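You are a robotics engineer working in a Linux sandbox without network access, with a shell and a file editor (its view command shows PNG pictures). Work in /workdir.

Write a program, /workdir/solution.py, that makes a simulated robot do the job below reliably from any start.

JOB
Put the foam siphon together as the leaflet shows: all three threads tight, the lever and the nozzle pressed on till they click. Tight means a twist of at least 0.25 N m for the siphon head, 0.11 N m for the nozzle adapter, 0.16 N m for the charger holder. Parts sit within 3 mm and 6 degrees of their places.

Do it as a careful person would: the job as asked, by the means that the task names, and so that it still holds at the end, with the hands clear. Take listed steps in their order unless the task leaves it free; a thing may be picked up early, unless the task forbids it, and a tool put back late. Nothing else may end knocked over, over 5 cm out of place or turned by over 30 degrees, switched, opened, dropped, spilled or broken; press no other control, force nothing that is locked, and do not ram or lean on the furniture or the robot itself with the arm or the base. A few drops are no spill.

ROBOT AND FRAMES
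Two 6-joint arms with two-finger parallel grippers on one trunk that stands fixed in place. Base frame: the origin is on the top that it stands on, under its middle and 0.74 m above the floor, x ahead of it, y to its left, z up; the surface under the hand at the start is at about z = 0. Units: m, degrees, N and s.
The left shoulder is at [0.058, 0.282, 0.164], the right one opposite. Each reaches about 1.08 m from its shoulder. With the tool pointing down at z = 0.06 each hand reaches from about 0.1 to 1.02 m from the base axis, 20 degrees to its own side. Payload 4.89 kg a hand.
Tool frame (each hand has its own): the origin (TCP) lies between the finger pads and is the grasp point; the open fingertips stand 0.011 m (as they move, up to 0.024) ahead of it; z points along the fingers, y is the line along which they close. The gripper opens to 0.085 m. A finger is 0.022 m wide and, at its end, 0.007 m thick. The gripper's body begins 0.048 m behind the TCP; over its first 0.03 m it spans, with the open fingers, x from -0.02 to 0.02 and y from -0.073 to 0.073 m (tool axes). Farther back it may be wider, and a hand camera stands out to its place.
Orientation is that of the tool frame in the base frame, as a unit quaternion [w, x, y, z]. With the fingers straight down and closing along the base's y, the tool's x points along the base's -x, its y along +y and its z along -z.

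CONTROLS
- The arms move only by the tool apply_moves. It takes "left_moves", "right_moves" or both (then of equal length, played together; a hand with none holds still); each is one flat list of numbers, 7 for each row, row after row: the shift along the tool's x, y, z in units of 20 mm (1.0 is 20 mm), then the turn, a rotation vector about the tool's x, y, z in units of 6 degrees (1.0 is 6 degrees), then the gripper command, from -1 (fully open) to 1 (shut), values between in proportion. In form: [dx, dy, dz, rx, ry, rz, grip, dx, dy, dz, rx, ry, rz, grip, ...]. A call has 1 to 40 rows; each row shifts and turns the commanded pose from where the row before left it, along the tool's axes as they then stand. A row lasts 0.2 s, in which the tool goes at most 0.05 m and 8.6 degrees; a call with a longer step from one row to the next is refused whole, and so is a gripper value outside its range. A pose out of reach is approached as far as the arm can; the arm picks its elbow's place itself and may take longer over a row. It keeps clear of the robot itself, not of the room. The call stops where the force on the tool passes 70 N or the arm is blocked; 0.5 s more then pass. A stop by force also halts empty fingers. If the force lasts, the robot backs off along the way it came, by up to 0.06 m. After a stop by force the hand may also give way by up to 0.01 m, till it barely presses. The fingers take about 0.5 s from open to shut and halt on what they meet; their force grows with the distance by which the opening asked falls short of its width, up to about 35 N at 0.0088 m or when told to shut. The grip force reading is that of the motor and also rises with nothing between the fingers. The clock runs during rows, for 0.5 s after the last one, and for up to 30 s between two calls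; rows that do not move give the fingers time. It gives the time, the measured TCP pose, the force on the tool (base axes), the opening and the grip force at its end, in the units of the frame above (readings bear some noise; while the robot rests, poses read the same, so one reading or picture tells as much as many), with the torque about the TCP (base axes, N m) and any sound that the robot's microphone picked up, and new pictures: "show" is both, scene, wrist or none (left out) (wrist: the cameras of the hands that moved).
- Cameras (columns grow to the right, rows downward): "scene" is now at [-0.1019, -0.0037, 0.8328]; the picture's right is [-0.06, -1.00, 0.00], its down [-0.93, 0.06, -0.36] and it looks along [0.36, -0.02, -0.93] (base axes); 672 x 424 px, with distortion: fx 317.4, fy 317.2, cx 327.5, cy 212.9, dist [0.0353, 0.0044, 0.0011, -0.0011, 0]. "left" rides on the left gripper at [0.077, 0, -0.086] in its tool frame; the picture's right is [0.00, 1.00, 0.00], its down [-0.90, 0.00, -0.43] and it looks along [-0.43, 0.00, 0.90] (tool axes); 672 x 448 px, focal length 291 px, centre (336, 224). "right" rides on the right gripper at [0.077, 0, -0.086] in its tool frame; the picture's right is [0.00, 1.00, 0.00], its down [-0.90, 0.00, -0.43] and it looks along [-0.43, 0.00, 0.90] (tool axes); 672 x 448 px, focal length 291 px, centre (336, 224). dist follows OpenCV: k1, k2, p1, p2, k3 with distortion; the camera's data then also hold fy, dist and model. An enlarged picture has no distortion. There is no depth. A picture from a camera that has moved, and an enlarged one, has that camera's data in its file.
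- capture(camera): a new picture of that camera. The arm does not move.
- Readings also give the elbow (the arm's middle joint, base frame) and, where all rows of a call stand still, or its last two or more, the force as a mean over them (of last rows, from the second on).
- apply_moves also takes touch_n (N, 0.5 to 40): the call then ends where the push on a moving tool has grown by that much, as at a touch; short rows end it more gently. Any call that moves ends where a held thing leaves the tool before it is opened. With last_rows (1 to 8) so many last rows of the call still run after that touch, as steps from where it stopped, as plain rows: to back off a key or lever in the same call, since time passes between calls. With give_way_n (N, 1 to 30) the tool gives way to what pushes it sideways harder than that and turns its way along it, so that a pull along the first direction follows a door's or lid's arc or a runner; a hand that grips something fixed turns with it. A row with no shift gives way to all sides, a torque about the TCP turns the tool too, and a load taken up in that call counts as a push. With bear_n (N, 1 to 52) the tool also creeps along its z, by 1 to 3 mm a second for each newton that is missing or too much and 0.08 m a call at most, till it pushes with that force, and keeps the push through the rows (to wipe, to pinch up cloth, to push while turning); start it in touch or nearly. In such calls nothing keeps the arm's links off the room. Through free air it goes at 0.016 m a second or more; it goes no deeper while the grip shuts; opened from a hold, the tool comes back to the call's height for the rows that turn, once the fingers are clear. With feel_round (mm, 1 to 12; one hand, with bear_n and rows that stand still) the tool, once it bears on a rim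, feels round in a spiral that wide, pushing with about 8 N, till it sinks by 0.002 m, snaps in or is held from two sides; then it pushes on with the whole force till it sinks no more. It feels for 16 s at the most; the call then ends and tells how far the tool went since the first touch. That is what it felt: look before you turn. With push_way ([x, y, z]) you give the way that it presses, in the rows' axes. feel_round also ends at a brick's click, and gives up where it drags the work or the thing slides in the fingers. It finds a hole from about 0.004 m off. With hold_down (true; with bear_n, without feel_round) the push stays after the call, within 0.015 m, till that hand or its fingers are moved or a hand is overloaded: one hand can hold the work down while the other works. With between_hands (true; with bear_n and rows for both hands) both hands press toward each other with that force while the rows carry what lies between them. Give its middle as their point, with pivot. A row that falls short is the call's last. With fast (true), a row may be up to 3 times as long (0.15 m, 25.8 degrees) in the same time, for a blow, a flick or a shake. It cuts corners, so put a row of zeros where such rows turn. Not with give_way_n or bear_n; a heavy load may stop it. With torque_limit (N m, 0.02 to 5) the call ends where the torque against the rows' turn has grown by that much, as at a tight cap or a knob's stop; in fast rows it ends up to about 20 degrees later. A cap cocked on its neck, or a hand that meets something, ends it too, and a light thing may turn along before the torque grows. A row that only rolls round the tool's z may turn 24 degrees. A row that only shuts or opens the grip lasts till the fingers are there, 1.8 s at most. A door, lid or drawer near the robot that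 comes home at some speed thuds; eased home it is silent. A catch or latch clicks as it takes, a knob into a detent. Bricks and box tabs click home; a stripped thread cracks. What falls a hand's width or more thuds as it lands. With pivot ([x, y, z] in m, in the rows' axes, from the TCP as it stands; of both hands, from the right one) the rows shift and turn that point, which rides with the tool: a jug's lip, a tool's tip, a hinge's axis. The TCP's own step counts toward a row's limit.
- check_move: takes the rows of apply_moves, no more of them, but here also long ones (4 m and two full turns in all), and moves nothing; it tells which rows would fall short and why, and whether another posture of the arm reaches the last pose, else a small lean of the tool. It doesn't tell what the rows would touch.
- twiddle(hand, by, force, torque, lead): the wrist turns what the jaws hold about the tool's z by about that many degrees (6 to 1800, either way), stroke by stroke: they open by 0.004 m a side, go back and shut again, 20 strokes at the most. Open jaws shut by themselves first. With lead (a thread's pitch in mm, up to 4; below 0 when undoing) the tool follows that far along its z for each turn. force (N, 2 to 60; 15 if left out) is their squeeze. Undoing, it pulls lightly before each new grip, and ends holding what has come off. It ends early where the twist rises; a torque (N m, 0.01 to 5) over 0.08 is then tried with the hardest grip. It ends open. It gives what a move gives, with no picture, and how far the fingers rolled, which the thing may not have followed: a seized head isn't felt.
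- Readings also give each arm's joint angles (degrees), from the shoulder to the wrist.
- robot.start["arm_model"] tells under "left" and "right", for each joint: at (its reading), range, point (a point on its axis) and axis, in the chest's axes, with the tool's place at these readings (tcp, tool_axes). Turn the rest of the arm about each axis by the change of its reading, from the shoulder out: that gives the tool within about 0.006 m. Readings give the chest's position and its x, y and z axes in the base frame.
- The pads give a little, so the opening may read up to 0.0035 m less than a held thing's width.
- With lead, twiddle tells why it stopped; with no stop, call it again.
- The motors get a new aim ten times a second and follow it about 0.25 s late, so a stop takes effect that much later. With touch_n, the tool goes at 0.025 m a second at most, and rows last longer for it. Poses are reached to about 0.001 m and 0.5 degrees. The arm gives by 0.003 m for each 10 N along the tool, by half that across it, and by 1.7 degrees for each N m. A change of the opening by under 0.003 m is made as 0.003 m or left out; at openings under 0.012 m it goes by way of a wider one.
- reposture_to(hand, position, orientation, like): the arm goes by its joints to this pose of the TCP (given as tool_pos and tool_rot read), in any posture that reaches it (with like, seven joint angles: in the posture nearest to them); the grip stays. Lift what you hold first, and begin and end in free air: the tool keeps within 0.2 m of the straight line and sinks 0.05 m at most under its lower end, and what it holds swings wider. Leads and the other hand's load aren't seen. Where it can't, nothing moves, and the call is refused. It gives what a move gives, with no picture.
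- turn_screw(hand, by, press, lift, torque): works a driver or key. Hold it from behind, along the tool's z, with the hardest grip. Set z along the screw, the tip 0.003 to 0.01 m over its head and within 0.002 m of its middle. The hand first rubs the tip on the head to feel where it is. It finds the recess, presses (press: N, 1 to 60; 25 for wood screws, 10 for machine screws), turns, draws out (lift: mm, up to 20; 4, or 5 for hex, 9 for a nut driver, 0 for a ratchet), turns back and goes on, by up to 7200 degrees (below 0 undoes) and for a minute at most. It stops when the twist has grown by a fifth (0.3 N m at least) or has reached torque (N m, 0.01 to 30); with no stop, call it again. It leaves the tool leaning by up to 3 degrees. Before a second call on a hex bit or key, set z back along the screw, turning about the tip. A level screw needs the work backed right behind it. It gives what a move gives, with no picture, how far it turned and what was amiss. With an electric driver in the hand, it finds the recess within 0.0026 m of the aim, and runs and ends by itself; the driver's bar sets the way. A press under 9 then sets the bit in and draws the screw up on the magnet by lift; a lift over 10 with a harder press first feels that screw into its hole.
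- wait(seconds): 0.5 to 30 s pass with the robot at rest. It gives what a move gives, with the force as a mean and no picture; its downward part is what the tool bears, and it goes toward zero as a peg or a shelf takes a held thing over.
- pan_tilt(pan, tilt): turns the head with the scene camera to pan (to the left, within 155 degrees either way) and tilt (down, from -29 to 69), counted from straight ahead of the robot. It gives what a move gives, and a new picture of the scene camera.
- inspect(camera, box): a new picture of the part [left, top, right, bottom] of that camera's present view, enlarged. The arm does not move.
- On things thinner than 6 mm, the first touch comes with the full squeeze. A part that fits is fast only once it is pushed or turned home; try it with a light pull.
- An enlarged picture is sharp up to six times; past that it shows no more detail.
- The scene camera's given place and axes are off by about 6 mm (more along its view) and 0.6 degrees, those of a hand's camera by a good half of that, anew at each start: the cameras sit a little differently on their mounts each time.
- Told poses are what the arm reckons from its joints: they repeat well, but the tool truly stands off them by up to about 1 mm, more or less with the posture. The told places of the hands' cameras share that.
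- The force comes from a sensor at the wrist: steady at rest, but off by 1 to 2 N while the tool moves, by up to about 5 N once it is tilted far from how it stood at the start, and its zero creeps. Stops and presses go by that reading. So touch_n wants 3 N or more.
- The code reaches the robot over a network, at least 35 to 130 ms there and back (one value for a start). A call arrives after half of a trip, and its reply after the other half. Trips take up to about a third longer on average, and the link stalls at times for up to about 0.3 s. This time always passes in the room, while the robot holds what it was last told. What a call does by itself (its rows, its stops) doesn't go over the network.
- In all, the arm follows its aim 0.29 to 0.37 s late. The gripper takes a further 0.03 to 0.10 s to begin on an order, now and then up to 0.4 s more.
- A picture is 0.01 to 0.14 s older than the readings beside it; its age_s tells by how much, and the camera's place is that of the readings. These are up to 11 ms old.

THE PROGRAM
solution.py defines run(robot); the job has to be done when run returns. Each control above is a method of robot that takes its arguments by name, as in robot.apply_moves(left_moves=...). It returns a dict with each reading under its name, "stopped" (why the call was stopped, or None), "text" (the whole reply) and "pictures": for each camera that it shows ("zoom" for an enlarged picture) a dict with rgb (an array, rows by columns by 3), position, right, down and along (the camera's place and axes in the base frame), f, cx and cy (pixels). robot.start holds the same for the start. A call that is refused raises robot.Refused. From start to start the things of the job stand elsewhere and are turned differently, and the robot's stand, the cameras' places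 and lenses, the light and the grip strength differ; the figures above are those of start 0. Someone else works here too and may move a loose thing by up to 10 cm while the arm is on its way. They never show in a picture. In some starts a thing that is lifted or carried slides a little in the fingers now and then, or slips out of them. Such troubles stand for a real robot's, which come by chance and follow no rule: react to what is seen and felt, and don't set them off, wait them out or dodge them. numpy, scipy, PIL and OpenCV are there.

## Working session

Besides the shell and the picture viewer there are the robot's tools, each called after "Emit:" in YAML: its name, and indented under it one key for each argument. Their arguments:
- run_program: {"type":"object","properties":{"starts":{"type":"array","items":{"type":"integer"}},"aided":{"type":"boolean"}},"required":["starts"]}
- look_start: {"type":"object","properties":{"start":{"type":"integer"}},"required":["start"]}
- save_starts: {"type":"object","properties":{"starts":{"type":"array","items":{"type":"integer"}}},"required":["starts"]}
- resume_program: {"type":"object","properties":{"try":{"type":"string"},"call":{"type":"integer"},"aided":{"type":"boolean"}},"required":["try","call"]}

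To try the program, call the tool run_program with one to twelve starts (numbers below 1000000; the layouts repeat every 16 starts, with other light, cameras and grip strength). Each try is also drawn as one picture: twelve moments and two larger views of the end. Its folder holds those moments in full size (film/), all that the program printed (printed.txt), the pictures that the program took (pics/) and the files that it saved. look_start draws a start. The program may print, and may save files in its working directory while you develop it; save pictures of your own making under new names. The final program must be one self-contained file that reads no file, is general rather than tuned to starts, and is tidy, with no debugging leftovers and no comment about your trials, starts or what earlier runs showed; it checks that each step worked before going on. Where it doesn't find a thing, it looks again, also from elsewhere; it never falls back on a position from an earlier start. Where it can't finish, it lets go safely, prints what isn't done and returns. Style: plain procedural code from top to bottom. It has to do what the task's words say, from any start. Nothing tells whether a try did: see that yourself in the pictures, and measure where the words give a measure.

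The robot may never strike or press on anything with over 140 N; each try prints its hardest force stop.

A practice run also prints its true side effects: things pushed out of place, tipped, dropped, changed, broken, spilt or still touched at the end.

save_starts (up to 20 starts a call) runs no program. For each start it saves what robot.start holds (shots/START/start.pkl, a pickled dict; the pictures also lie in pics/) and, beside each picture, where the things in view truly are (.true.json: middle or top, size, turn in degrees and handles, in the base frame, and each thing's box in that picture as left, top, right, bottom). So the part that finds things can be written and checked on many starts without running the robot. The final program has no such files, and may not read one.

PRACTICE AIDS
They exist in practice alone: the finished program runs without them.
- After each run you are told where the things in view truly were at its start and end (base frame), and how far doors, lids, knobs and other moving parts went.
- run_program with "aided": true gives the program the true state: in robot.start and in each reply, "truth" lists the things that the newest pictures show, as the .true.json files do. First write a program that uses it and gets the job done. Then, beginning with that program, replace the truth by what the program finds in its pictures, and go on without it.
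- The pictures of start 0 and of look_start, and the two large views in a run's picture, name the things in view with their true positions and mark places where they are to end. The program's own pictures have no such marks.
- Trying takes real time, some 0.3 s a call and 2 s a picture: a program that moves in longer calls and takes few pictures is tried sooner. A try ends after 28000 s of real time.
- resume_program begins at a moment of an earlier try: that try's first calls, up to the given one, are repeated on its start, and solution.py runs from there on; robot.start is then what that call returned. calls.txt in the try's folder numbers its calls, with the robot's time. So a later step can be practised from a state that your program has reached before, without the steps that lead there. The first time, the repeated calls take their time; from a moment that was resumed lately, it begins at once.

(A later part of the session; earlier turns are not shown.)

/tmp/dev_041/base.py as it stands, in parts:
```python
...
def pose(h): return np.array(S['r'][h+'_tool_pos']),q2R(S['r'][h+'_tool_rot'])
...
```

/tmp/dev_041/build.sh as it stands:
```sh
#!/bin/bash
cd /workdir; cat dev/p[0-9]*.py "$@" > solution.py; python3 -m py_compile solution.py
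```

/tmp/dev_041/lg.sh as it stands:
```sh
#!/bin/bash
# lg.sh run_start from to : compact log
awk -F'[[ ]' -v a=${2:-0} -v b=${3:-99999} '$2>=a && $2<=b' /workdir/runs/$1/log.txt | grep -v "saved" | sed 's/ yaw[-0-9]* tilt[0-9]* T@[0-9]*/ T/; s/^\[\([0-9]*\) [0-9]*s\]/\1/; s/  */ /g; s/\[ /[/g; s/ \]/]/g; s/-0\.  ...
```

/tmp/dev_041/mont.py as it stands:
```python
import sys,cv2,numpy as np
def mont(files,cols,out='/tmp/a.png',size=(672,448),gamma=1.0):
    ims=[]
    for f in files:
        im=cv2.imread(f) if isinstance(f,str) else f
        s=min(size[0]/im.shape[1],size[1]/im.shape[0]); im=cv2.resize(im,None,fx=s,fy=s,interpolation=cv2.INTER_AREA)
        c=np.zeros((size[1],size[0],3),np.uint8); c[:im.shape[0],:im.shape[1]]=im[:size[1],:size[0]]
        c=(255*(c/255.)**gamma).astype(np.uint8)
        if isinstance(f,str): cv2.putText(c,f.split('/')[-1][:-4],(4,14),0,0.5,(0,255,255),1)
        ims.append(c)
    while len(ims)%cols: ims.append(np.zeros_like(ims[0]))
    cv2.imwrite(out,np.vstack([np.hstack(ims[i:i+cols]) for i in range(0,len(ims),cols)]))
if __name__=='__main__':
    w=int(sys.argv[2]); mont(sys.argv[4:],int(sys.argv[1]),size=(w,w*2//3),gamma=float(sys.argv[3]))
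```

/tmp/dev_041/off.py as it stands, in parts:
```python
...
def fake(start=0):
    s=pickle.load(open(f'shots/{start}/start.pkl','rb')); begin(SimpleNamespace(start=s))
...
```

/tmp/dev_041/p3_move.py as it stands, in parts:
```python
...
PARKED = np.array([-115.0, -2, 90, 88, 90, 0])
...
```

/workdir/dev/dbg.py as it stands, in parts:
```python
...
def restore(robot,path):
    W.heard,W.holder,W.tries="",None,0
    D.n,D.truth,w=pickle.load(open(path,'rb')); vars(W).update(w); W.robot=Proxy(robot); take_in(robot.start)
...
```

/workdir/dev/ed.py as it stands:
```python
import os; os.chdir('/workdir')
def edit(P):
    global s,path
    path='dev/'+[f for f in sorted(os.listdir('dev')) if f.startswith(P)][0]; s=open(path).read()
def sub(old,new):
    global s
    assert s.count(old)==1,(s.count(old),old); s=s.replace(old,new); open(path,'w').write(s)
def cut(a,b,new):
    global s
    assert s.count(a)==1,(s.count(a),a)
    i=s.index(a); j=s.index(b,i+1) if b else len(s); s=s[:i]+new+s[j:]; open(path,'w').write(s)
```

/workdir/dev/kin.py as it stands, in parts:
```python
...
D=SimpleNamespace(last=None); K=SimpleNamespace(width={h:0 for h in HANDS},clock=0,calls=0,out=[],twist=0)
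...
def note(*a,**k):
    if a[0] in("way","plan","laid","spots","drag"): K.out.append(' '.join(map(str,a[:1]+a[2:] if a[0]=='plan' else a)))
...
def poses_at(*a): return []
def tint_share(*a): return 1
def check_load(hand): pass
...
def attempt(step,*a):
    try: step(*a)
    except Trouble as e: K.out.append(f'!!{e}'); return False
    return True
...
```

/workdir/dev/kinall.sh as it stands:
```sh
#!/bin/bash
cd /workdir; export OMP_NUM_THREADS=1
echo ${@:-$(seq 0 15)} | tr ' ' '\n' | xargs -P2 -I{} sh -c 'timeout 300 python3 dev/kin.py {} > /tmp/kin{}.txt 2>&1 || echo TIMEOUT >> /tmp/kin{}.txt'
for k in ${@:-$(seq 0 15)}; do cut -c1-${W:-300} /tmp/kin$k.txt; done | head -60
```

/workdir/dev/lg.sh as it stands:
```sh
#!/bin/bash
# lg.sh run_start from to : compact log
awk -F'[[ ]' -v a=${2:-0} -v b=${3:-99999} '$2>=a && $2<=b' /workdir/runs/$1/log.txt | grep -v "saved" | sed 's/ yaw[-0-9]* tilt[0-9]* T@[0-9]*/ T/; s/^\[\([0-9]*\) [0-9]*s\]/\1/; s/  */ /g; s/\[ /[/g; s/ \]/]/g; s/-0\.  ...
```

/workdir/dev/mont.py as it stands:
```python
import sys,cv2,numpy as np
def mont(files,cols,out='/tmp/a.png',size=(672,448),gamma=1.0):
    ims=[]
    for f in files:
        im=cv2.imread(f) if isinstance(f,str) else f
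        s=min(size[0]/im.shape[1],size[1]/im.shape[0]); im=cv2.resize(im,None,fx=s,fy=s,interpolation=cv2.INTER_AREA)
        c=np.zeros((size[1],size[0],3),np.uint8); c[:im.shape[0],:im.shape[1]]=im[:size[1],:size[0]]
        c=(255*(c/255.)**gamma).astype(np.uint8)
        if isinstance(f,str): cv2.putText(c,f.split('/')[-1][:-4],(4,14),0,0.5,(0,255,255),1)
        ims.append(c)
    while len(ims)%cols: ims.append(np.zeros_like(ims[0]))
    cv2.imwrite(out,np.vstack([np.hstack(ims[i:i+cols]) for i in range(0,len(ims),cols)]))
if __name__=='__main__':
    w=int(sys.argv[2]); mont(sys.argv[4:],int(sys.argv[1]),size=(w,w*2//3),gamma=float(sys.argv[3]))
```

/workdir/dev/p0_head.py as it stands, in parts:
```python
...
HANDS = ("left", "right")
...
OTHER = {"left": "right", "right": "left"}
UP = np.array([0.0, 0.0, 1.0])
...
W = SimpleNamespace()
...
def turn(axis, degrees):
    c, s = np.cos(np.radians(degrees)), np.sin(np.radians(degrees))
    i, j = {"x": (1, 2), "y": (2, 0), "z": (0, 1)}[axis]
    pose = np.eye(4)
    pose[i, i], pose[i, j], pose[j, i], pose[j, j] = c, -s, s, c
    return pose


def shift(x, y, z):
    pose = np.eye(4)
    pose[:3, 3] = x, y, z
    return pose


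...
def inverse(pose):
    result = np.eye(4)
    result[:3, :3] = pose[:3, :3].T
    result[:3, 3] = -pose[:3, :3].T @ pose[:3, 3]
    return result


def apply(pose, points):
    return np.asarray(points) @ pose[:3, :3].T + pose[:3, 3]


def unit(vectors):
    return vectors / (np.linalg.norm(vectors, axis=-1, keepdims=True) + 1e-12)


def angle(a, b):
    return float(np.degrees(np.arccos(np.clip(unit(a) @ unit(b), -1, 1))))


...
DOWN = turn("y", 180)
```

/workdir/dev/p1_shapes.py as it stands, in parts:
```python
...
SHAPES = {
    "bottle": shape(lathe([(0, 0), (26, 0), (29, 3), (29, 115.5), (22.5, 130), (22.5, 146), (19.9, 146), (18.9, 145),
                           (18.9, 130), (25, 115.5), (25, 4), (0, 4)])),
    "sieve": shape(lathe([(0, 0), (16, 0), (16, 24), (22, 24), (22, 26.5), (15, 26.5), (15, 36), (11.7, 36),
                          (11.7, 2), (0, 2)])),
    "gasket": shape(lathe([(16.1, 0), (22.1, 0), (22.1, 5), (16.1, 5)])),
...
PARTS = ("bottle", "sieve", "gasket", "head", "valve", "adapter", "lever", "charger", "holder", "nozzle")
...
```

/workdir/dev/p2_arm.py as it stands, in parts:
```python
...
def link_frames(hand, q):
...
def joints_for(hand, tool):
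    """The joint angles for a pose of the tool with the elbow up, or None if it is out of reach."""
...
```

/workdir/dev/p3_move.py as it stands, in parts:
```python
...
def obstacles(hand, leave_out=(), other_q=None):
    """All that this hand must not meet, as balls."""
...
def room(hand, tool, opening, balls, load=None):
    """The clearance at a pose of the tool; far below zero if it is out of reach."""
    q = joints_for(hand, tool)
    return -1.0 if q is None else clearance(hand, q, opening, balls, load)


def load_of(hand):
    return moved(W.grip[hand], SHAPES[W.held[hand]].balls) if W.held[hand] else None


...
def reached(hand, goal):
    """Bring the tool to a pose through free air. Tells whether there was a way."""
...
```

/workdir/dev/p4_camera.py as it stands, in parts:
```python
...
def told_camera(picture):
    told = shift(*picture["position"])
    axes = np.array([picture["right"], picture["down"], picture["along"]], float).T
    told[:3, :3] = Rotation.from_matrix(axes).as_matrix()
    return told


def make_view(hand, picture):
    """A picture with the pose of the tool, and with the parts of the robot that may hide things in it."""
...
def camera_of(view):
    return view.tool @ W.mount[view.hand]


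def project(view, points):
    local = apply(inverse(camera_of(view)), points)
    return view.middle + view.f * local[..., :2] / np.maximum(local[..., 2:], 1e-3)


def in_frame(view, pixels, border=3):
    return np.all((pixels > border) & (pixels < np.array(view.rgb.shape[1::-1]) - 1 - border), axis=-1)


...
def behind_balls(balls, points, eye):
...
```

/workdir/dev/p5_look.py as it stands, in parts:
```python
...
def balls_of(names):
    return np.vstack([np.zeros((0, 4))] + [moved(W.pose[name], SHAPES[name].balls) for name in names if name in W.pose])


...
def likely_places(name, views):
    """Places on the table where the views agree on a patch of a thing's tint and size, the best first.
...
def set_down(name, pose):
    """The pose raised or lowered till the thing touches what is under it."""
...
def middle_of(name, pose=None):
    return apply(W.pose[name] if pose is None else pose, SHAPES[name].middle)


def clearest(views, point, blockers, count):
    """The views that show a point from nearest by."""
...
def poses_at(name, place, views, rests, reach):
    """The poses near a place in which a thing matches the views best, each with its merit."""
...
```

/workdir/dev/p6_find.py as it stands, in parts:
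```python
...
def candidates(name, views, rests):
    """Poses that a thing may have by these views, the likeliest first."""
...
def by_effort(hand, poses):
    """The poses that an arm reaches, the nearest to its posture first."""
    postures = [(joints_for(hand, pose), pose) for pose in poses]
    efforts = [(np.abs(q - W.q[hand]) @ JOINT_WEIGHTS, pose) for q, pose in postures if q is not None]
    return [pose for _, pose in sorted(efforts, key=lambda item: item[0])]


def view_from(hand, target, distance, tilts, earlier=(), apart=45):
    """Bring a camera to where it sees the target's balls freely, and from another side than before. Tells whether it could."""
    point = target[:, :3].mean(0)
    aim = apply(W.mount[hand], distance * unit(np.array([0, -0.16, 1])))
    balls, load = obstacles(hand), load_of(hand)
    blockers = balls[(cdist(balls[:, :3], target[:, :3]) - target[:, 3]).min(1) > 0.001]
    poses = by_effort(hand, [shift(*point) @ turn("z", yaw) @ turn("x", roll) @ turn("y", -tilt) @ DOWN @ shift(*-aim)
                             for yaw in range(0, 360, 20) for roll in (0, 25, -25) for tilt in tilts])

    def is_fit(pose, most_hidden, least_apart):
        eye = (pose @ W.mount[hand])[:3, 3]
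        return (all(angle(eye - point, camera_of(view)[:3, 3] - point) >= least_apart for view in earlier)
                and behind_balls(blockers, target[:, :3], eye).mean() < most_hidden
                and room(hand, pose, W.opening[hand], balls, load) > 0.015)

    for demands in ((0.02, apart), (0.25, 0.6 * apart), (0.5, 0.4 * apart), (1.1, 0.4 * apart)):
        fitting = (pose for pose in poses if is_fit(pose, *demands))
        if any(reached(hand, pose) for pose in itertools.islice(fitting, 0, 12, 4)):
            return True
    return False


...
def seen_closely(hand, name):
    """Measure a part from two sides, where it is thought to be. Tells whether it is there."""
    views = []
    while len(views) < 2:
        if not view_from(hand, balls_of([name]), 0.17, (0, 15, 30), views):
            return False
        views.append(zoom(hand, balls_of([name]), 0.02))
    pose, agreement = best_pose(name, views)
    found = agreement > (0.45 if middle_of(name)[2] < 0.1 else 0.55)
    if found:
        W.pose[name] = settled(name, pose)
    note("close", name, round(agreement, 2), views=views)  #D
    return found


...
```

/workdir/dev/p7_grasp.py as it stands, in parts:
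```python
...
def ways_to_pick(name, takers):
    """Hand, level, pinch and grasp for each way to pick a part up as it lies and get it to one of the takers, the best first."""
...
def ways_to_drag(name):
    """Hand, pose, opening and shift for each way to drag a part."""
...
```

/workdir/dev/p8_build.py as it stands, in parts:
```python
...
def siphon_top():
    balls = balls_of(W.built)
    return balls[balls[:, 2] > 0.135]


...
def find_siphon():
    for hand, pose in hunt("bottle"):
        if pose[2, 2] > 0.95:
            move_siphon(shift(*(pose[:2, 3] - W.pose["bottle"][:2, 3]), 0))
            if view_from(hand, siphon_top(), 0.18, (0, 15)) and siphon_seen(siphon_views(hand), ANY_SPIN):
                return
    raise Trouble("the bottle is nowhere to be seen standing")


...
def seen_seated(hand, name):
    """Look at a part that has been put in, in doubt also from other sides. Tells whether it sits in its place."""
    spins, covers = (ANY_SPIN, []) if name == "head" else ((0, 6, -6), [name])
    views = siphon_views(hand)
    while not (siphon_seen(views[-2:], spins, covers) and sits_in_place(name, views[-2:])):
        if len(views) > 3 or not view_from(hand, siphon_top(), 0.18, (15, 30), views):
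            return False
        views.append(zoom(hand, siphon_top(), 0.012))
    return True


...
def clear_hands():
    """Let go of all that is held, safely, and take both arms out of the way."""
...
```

```bash
cd /workdir; sed -i 's/^def tint_share(\*a): return 1/def tint_share(*a): return 1\ndef mouth_merit(p,v): return -np.linalg.norm(p-W.pose["holder"])/' dev/kin.py
cat > dev/t1.py <<'EOF'
def run1(robot):
    if robot.start['clock']<500:
        restore(robot,'/workdir/runs/049_start14/state_sieve.pkl'); name='sieve'; D.n=63
        W.pose[name]=set_down(name,shift(.3905,.0445,.17))
    else:
        restore(robot,'/workdir/runs/049_start17/state_holder.pkl'); name='holder'; D.n=727
        W.pose[name]=set_down(name,shift(.3048,-.0997,.17))
    W.asked=dict(W.opening)
    clear_hands()
    for name in PARTS[PARTS.index(name):][:2]:
        for W.tries in range(name in('sieve','holder'),5):
            note("start",name,W.tries)
            if attempt(add_part,name): break
            clear_hands()
        else: break
    clear_hands()
EOF
dev/build.sh dev/dbg.py dev/t1.py; (W=300 dev/kinall.sh > /tmp/kinall.txt 2>&1 &)
```

```text
(no output)
```

Emit:
resume_program:
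  try: "049_start14"
  call: 63
  aided: true

```text
start 14: the program ran to its end; ended at 369 s after 127 calls; force stops 0; side effects: none; picture: runs/051_start14/film.png
truly, at the start (base frame, m): siphon bottle middle [0.39, 0.045, 0.073], turned -85.0 degrees; infusion sieve middle [0.375, 0.146, 0.022], turned 72.0 degrees; head gasket middle [0.24, 0.15, 0.023], turned 90.0 degrees; piston valve middle [0.434, 0.275, 0.012], turned 21.0 degrees; gas charger middle [0.225, 0.055, 0.033], turned 53.0 degrees; siphon head middle [0.168, 0.295, 0.028], turned -51.0 degrees; nozzle adapter middle [0.082, -0.055, 0.011], turned -90.0 degrees; siphon lever middle [0.158, -0.073, 0.008], turned 102.0 degrees; charger holder middle [0.392, -0.237, 0.015], turned -33.0 degrees; foam nozzle middle [0.256, -0.268, 0.008], turned 118.0 degrees; siphon leaflet middle [0.581, 0.01, 0.133], turned -84.0 degrees; gun valve middle [0.348, -0.401, 0.029], turned 90.0 degrees; gun valve middle [0.348, -0.449, 0.029], turned 90.0 degrees; gun valve middle [0.303, -0.401, 0.029], turned 90.0 degrees; soda gun leaflet middle [0.579, -0.64, 0.133], turned -90.0 degrees; sieve rack middle [0.28, 0.195, 0.017], turned -90.0 degrees
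truly, at the end (base frame, m): siphon bottle middle [0.391, 0.044, 0.073], turned -85.0 degrees; infusion sieve middle [0.391, 0.044, 0.14], turned -129.0 degrees; head gasket middle [0.391, 0.044, 0.151], turned 89.0 degrees; piston valve middle [0.434, 0.275, 0.012], turned 21.0 degrees; gas charger middle [0.225, 0.055, 0.033], turned 53.0 degrees; siphon head middle [0.168, 0.295, 0.028], turned -51.0 degrees; nozzle adapter middle [0.082, -0.055, 0.011], turned -90.0 degrees; siphon lever middle [0.158, -0.073, 0.008], turned 102.0 degrees; charger holder middle [0.392, -0.237, 0.015], turned -33.0 degrees; foam nozzle middle [0.256, -0.268, 0.008], turned 118.0 degrees
calls 190 real 280
```

```bash
cd /workdir; W=170 dev/lg.sh 051_start14 | head -14; cat /tmp/kinall.txt
```

```text
64 MOVED sieve [0.375, 0.146, 0.022] 40 [0.388, 0.044, 0.14] 0
64 start sieve 1
70 close sieve 0.7 [389.5 44 140.5] T[388 44 140] yaw152 tilt0
70 way right 0 1 30
73 hover sieve 0.45 [-0.1 -0.1 0 0 0 0] [389.5 44 140.5] T[388 44 140] yaw152 tilt0
78 load sieve 0.62 0.63 [-0.1 0 0.1 0.2 0.9 0] [388.6 43.7 200.7] T[388 44 200] yaw152 tilt0
78 plan sieve right 80 True
80 siphon 1 0.78 [-0.1 0.3 0 -0.1 -0.1 0] [390.8 45.1 73] T[390 45 73] yaw-85 tilt0
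89 siphon 2 0.61 [0.7 -1.2 0.9 0.1 -0.1 0] [391.4 43.9 73] T[391 44 73] yaw-85 tilt0
90 load sieve 0.61 0.61 [-0.1 0.1 -0.1 0.3 0.5 0] [410.2 79.6 213.5] T[410 80 213] yaw-128 tilt0
94 in sieve [-0.1 0.2 122.6 0.2 0 -0.2]
100 siphon 2 0.69 [0 -0.1 1.1 0 -0.2 0] [391.4 43.8 73] T[391 44 73] yaw-85 tilt0
100 seat sieve [0.59 0.59] [0.1 -0.1 1 -0.4 0.5 0] [391.4 43.8 140] T[391 44 140] yaw-129 tilt0
102 start gasket 0
```

Emit:
resume_program:
  try: "049_start17"
  call: 727
  aided: true

```text
start 17: the program ran to its end; ended at 2411 s after 270 calls; force stops 0; side effects: none; picture: runs/052_start17/film.png
truly, at the start (base frame, m): siphon bottle middle [0.324, 0.107, 0.073], turned -35.0 degrees; infusion sieve middle [0.413, 0.099, 0.018], turned -95.0 degrees; head gasket middle [0.248, 0.212, 0.023], turned 98.0 degrees; piston valve middle [0.126, 0.272, 0.012], turned -165.0 degrees; gas charger middle [0.401, 0.204, 0.033], turned 72.0 degrees; nozzle adapter middle [0.055, 0.072, 0.011], turned -172.0 degrees; siphon lever middle [0.196, -0.121, 0.006], turned 122.0 degrees; charger holder middle [0.131, 0.087, 0.015], turned -27.0 degrees; foam nozzle middle [0.401, -0.177, 0.008], turned 123.0 degrees; siphon leaflet middle [0.588, 0.215, 0.133], turned -100.0 degrees; charger rack middle [0.302, -0.065, 0.019], turned -79.0 degrees
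truly, at the end (base frame, m): siphon bottle middle [0.324, 0.107, 0.073], turned -33.0 degrees; gas charger middle [0.326, 0.091, 0.2], turned -147.0 degrees; siphon head middle [0.324, 0.107, 0.162], turned -85.0 degrees; nozzle adapter middle [0.323, 0.122, 0.189], turned 38.0 degrees; siphon lever middle [0.285, 0.107, 0.169], turned -85.0 degrees; charger holder middle [0.625, -0.235, 0.015], turned -158.0 degrees; foam nozzle middle [0.374, -0.272, 0.008], turned -122.0 degrees
calls 997 real 2161
```

```bash
cd /workdir; W=170 dev/lg.sh 052_start17 | head -40; cat /tmp/kinall.txt
```

```text
728 MOVED holder [0.131, 0.087, 0.015] 698 [0.625, -0.235, 0.015] 90
728 MOVED nozzle [0.401, -0.177, 0.008] 698 [0.374, -0.272, 0.008] 90
730 start holder 1
736 close holder 0.0 [304.8 -99.7 38] T[625 -235 15] yaw-158 tilt90
744 close holder 0.02 [304.8 -99.7 38] T[625 -235 15] yaw-158 tilt90
799 close holder 0.16 [326 92.4 216.3] T[625 -235 15] yaw-158 tilt90
806 close holder 0.18 [326 92.4 216.3] T[625 -235 15] yaw-158 tilt90
806 TROUBLE add_part the holder is nowhere to be seen
808 start holder 2
862 close holder 0.16 [326 92.4 216.3] T[625 -235 15] yaw-158 tilt90
870 close holder 0.18 [326 92.4 216.3] T[625 -235 15] yaw-158 tilt90
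870 TROUBLE add_part the holder is nowhere to be seen
872 start holder 3
926 close holder 0.15 [326 92.4 216.3] T[625 -235 15] yaw-158 tilt90
933 close holder 0.18 [326 92.4 216.3] T[625 -235 15] yaw-158 tilt90
933 TROUBLE add_part the holder is nowhere to be seen
935 start holder 4
987 close holder 0.16 [326 92.4 216.3] T[625 -235 15] yaw-158 tilt90
995 close holder 0.18 [326 92.4 216.3] T[625 -235 15] yaw-158 tilt90
995 TROUBLE add_part the holder is nowhere to be seen
layout 0 [0.2948 0.043 ]
  nozzle 5s sim115: way right -1 15 42; laid nozzle [ 0.18 -0.1   0.  ]; way right 1 0 16; plan left 210 True
layout 1 [0.3243 0.1074]
  adapter 6s sim175: way right -1 30 21; laid adapter [0.18 0.04 0.  ]; way right 1 0 21; plan left 320 True
layout 2 [0.3076 0.015 ]
  adapter 6s sim164: way left -1 30 36; laid adapter [ 0.38 -0.22  0.  ]; way left 1 0 21; plan right 40 True
layout 3 [0.1246 0.1003]
  bottle 21s sim47: spots [[0.18, -0.04], [0.18, -0.02], [0.18, 0.0]]; way right -1 0 45; laid bottle [ 0.18 -0.04  0.  ]
  valve 7s sim101: way left -1 45 12; laid valve [0.3  0.18 0.  ]; way right 0 0 12; plan right 0 False
layout 4 [0.2978 0.0496]
  holder 7s sim175: way left -1 0 60; laid holder [ 0.38 -0.28  0.  ]; way left 1 0 30; plan right 40 True
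layout 5 [ 0.3838 -0.0796]
layout 6 [0.2236 0.0365]
layout 7 [0.2717 0.0553]
layout 8 [ 0.3066 -0.0488]
  adapter 7s sim214: way left -1 18 21; laid adapter [0.18 0.1  0.  ]; way right 1 0 21; plan left 180 True
layout 9 [0.1317 0.098 ]
  bottle 16s sim44: spots [[0.4, 0.16], [0.4, 0.18], [0.4, 0.2]]; way right -1 0 45; laid bottle [0.4  0.16 0.  ]
layout 10 [0.0256 0.1708]
  bottle 39s sim45: spots [[0.36, -0.16], [0.3, -0.16], [0.32, -0.16]]; way left -1 0 45; laid bottle [ 0.36 -0.16  0.  ]
layout 11 [ 0.1381 -0.1412]
  bottle 18s sim44: spots [[0.26, 0.0], [0.26, 0.02], [0.24, 0.04]]; way left -1 0 45; laid bottle [0.26 0.   0.  ]
  adapter 7s sim193: way right -1 15 21; laid adapter [ 0.38 -0.28  0.  ]; way left 1 0 21; plan right 220 True
  lever 4s sim158: way right -1 0 16; laid lever [ 0.36 -0.28  0.  ]; way left 1 0 4; plan right 0 True
layout 12 [0.0593 0.1247]
  bottle 27s sim42: spots [[0.34, 0.08], [0.3, -0.16], [0.28, -0.16]]; way left -1 0 45; laid bottle [0.34 0.08 0.  ]
  lever 4s sim136: way left -1 61 16; laid lever [0.42 0.32 0.  ]; way right 1 0 4; plan left 0 True
layout 13 [0.1153 0.0833]
  bottle 27s sim45: spots [[0.4, 0.02], [0.4, 0.0], [0.4, 0.04]]; way right -1 0 45; laid bottle [0.4  0.02 0.  ]
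layout 14 [0.3908 0.0449]
layout 15 [0.3918 0.0745]
  lever 3s sim117: way right -1 0 16; laid lever [0.22 0.04 0.  ]; way right 1 0 4; plan left 0 True
```

```bash
cd /workdir; ls runs/052_start17/pics | grep -v json | head -60 | tr '\n' ' '; cat $(ls runs/052_start17/pics/*.json | grep -v true | sed -n 12p); grep -n "capture" runs/052_start17/calls.txt | sed -n '13,40p' | tr '\n' ' '
```

```text
1004_left.png 1006_left.png 1008_left.png 1010_left.png 1012_left.png 1014_left.png 1018_right.png 1020_right.png 1022_right.png 1024_right.png 1026_right.png 1028_right.png 1033_left.png 1035_left.png 1037_left.png 1039_left.png 1043_right.png 1045_right.png 1048_right.png 1050_right.png 1053_zoom.png 1055_zoom.png 1061_zoom.png 1063_zoom.png 788_zoom.png 795_zoom.png 797_zoom.png 803_zoom.png 805_zoom.png 810_left.png 812_left.png 814_left.png 816_left.png 818_left.png 820_left.png 824_right.png 826_right.png 828_right.png 830_right.png 832_right.png 834_right.png 839_left.png 841_left.png 843_left.png 845_left.png 851_right.png 853_right.png 855_right.png 857_right.png 860_zoom.png 862_zoom.png 867_zoom.png 869_zoom.png 874_left.png 876_left.png 878_left.png 880_left.png 882_left.png 884_left.png 889_right.png {"position": [0.4363, -0.0605, 0.4024], "right": [-0.0034, -1.0, 0.0001], "down": [-0.9043, 0.0031, 0.427], "along": [-0.427, 0.0014, -0.9043], "f": 290.7, "cx": 336.0, "cy": 224.0, "age_s": 0.023}453:453 943.2 s capture 455:455 947.1 s capture 457:457 949.5 s capture 459:459 953.4 s capture 461:461 956.3 s capture 463:463 959.1 s capture 559:559 1205.1 s capture 561:561 1209.0 s capture 563:563 1211.4 s capture 565:565 1215.3 s capture 567:567 1218.3 s capture 569:569 1221.1 s capture 637:637 1430.9 s capture 639:639 1434.8 s capture 641:641 1437.2 s capture 643:643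 1441.1 s capture 645:645 1443.8 s capture 647:647 1446.6 s capture 748:748 1700.6 s capture 750:750 1704.4 s capture 752:752 1706.9 s capture 754:754 1710.7 s capture 756:756 1713.2 s capture 758:758 1716.0 s capture 762:762 1734.6 s capture 764:764 1738.5 s capture 766:766 1740.9 s capture 768:768 1744.8 s capture 
```

```bash
cd /workdir; cat > dev/huntv.py <<'EOF'
exec(open('/workdir/dev/off.py').read())
import json
note=lambda *a,**k:None
def load_state(p):
    fake(0); n,t,w=pickle.load(open(p,'rb')); vars(W).update(w); return t
def pic_views(run,lo,hi):
    V=[]
    for f in sorted(glob.glob(f'runs/{run}/pics/*t.png'),key=lambda f:int(os.path.basename(f).split('_')[0])):
        n,h=os.path.basename(f)[:-4].split('_')
        if not lo<=int(n)<=hi: continue
        p=json.load(open(f[:-4]+'.json')); p['rgb']=cv2.imread(f)[:,:,::-1]
        W.tool[h]=told_camera(p)@inverse(W.told_mount[h]); W.q={h:joints_for(h,W.tool[h]),OTHER[h]:PARKED}; W.opening={k:.085 for k in HANDS}
        V.append(make_view(h,p))
    return V
EOF
cat > /tmp/t.py <<'EOF'
exec(open('/workdir/dev/huntv.py').read())
load_state('runs/049_start17/state_holder.pkl'); W.tries=2
V=pic_views('052_start17',808,858); print(len(V)); name='holder'
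del W.pose[name]
for vs in (V[:6],V[:12],V):
    P=likely_places(name,vs); print(len(vs),len(P),P[:9,[0,1,3]].round(3).tolist())
pt=np.array([.625,-.235,.018]); print([project(v,pt).round().tolist() for v in V if in_frame(v,project(v,pt))])
print(len(clearest(V,pt,balls_of(PARTS),5)))
print([(middle_of(name,p).round(3),round(m,2)) for p,m in poses_at(name,pt,V,SHAPES[name].rests,.016)[:2]])
print({k:W.pose[k][:3,3].round(2) for k in('leaflet','soda gun','blue rack')})
EOF
python3 /tmp/t.py; python3 dev/mont.py 4 336 1 runs/052_start17/pics/8{10,12,14,24,26,28,39,41,43,51,53,55}_[lr]*t.png
```

```text
20
6 12 [[0.609, -0.224, 0.347], [0.681, -0.005, 0.241], [0.669, -0.077, 0.237], [0.69, -0.323, 0.233], [0.288, 0.091, 0.205], [0.666, -0.164, 0.155], [0.348, -0.266, 0.118], [0.21, 0.193, 0.073], [-0.06, -0.044, 0.071]]
12 15 [[0.609, -0.224, 0.358], [0.663, 0.544, 0.244], [0.693, -0.326, 0.229], [0.666, 0.034, 0.209], [0.669, -0.041, 0.208], [0.288, 0.094, 0.193], [0.666, -0.158, 0.162], [0.348, -0.266, 0.125], [0.186, -0.305, 0.123]]
20 13 [[0.609, -0.227, 0.37], [0.699, -0.356, 0.317], [0.699, 0.145, 0.286], [0.663, 0.532, 0.26], [0.666, 0.031, 0.232], [0.663, -0.074, 0.216], [0.186, -0.305, 0.134], [0.348, -0.266, 0.121], [0.201, 0.271, 0.057]]
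[[146.0, 318.0], [512.0, 241.0], [601.0, 97.0], [570.0, 31.0], [259.0, 325.0], [139.0, 255.0], [230.0, 407.0], [283.0, 367.0], [267.0, 282.0], [492.0, 248.0]]
5
[(array([ 0.627, -0.236,  0.013]), np.float64(0.54)), (array([ 0.626, -0.237,  0.015]), np.float64(0.53))]
{'leaflet': array([0.59, 0.21, 0.  ]), 'soda gun': array([ 0.28, -0.33, -0.  ]), 'blue rack': array([ 0.28, -0.33,  0.  ])}
```

View /tmp/a.png

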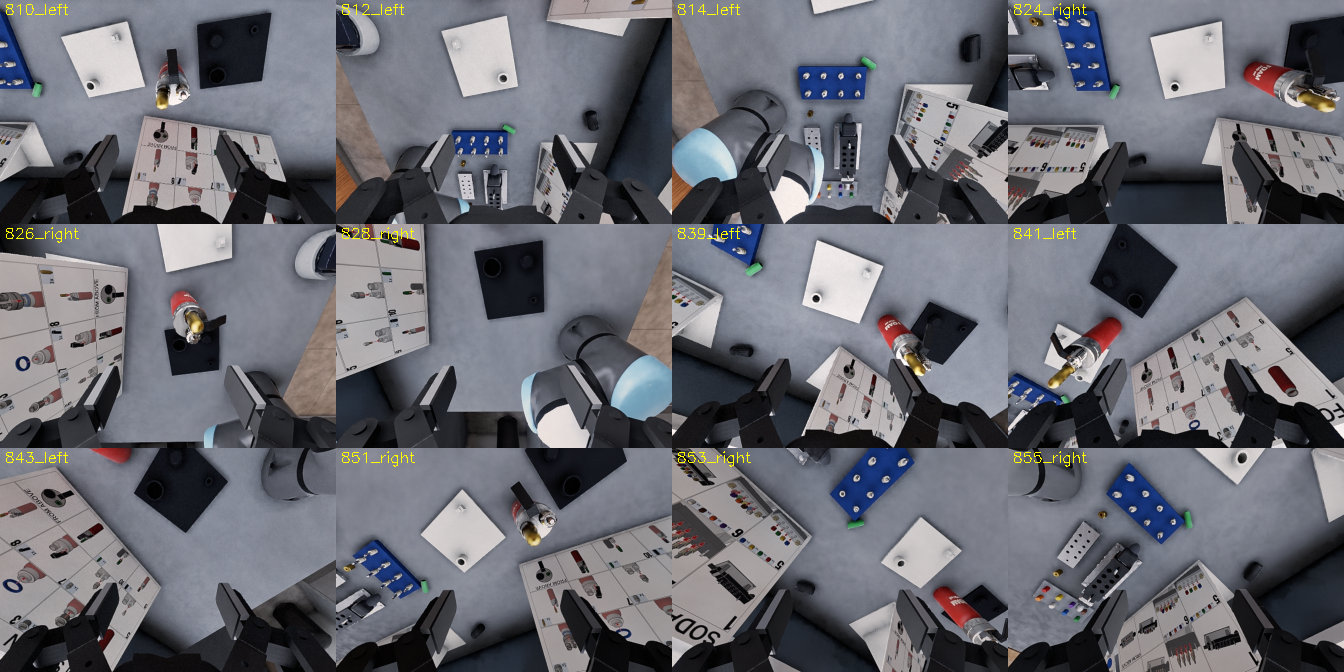

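```bash
cd /workdir; cat > /tmp/t.py <<'EOF'
exec(open('/workdir/dev/huntv.py').read())
load_state('runs/049_start17/state_holder.pkl'); W.tries=2
V=pic_views('052_start17',808,858); name='holder'
del W.pose[name]; W.pose['nozzle']=shift(-.03,-.09,0)@W.pose['nozzle']
t=time.time(); C=candidates(name,V[:6],SHAPES[name].rests); print([middle_of(name,p).round(3) for p in C],time.time()-t)
W.pose[name]=C[0]; W.q={h:PARKED.copy() for h in HANDS}; W.tool={h:link_frames(h,PARKED)[-1] for h in HANDS}
target=balls_of([name]); point=target[:,:3].mean(0)
for hand in HANDS:
  for distance in (.17,.22,.27):
    aim = apply(W.mount[hand], distance * unit(np.array([0, -0.16, 1]))); balls=obstacles(hand)
    poses=[shift(*point) @ turn("z", yaw) @ turn("x", roll) @ turn("y", -tilt) @ DOWN @ shift(*-aim) for yaw in range(0, 360, 20) for roll in (0, 25, -25) for tilt in (0,15,30)]
    r=np.array([room(hand,p,.085,balls) for p in poses]); print(hand,distance,(r>-1).sum(),np.sort(r)[::-1][:12].round(3))
print([(h,l,round(angle((W.pose[name]@g)[:3,2],-UP))) for h,l,p,g in itertools.islice(ways_to_pick(name,HANDS),5)])
b=balls_of(['soda gun']); print(b[:,3].max(), (b[:,1]+b[:,3]).max(), (b[:,0]+b[:,3]).max())
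b=balls_of(['leaflet']); print(b[:,3].max(), (b[:,1]-b[:,3]).min(), (b[:,0]+b[:,3]).max())
EOF
python3 /tmp/t.py
```

```text
[array([ 0.625, -0.235,  0.016])] 0.7575249671936035
left 0.17 100 [ 0.005 -0.    -0.003 -0.003 -0.004 -0.004 -0.004 -0.004 -0.005 -0.008 -0.008 -0.009]
left 0.22 97 [ 0.007  0.006  0.005  0.004  0.003  0.003 -0.001 -0.002 -0.003 -0.006 -0.007 -0.007]
left 0.27 91 [0.038 0.037 0.033 0.031 0.026 0.023 0.021 0.019 0.019 0.019 0.018 0.017]
right 0.17 154 [ 0.001  0.     0.    -0.003 -0.003 -0.004 -0.007 -0.009 -0.009 -0.012 -0.013 -0.013]
right 0.22 154 [0.023 0.022 0.02  0.02  0.01  0.009 0.008 0.007 0.005 0.003 0.002 0.001]
right 0.27 152 [0.052 0.052 0.05  0.041 0.04  0.04  0.032 0.027 0.027 0.026 0.025 0.024]
[]
0.0326025 -0.28498297648789533 0.6233991410810985
0.009659999999999998 -0.0038643098049108947 0.6368496160201198
```

```bash
cd /workdir; cat > /tmp/e.py <<'EOF'
exec(open('/workdir/dev/ed.py').read())
edit('p6')
cut('def view_from','FINE =','''def view_from(hand, target, tilts, earlier=()):
    """Bring a camera to where it sees the target's balls freely, and from another side than before.

    It takes a poorer or a farther view where there is no room for a good one. Tells whether it found any.
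    """
    point, balls, load = target[:, :3].mean(0), obstacles(hand), load_of(hand)
    blockers = balls[(cdist(balls[:, :3], target[:, :3]) - target[:, 3]).min(1) > 0.001]
    frames = [shift(*point) @ turn("z", yaw) @ turn("x", roll) @ turn("y", -tilt) @ DOWN
              for yaw in range(0, 360, 20) for roll in (0, 25, -25) for tilt in tilts]

    def is_fit(pose, most_hidden, least_apart):
        eye = (pose @ W.mount[hand])[:3, 3]
        return (all(angle(eye - point, camera_of(view)[:3, 3] - point) >= least_apart for view in earlier)
                and behind_balls(blockers, target[:, :3], eye).mean() < most_hidden
                and room(hand, pose, W.opening[hand], balls, load) > 0.015)

    for distance, *demands in ((0.175, 0.02, 45), (0.175, 0.25, 27), (0.23, 0.25, 27), (0.175, 0.5, 18), (0.29, 0.25, 27),
                               (0.29, 0.5, 18), (0.175, 1.1, 18)):
        aim = apply(W.mount[hand], distance * unit(np.array([0, -0.16, 1])))
        fitting = (pose for pose in by_effort(hand, [frame @ shift(*-aim) for frame in frames]) if is_fit(pose, *demands))
        if any(reached(hand, pose) for pose in itertools.islice(fitting, 0, 12, 4)):
            return True
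    return False


''')
sub("view_from(hand, balls_of([name]), 0.17, (0, 15, 30), views)","view_from(hand, balls_of([name]), (0, 15, 30), views)")
edit('p8')
sub("view_from(hand, siphon_top(), 0.18, (0, 15))","view_from(hand, siphon_top(), (0, 15))")
sub("view_from(hand, siphon_top(), 0.18, (15, 30), views)","view_from(hand, siphon_top(), (15, 30), views)")
EOF
python3 /tmp/e.py; cat >> /tmp/t.py <<'EOF'
t=time.time()
print([(h,round(angle(tool[:3,2],-UP)),round(o,3),way.round(3)) for h,tool,o,way in itertools.islice(ways_to_drag(name),4)],time.time()-t)
print(W.pose[name][:3,2])
EOF
python3 /tmp/t.py | tail -2
```

```text
[('left', 33, np.float64(0.064), array([-0.077,  0.021,  0.   ]))] 8.612879991531372
[-0.3881  0.9216 -0.0086]
```

```bash
cd /workdir; ls dev; cat dev/build.sh; wc -l dev/p*.py; cat dev/t1.py
```

```text
base.py
build.sh
cache
d1.py
dbg.py
ed.py
flip.py
geo.py
huntv.py
kin.py
kinall.sh
lg.sh
mc.py
mc2.py
mcsum.py
mont.py
off.py
old
old_sift.py
p0_head.py
p1_shapes.py
p2_arm.py
p3_move.py
p4_camera.py
p5_look.py
p6_find.py
p7_grasp.py
p8_build.py
show.py
t1.py
t_survey.py
#!/bin/bash
cd /workdir; cat dev/p[0-9]*.py "$@" > solution.py; python3 -m py_compile solution.py
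   95 dev/p0_head.py
  124 dev/p1_shapes.py
  108 dev/p2_arm.py
  257 dev/p3_move.py
  213 dev/p4_camera.py
  197 dev/p5_look.py
  157 dev/p6_find.py
  422 dev/p7_grasp.py
  452 dev/p8_build.py
 2025 total
def run1(robot):
    if robot.start['clock']<500:
        restore(robot,'/workdir/runs/049_start14/state_sieve.pkl'); name='sieve'; D.n=63
        W.pose[name]=set_down(name,shift(.3905,.0445,.17))
    else:
        restore(robot,'/workdir/runs/049_start17/state_holder.pkl'); name='holder'; D.n=727
        W.pose[name]=set_down(name,shift(.3048,-.0997,.17))
    W.asked=dict(W.opening)
    clear_hands()
    for name in PARTS[PARTS.index(name):][:2]:
        for W.tries in range(name in('sieve','holder'),5):
            note("start",name,W.tries)
            if attempt(add_part,name): break
            clear_hands()
        else: break
    clear_hands()
```

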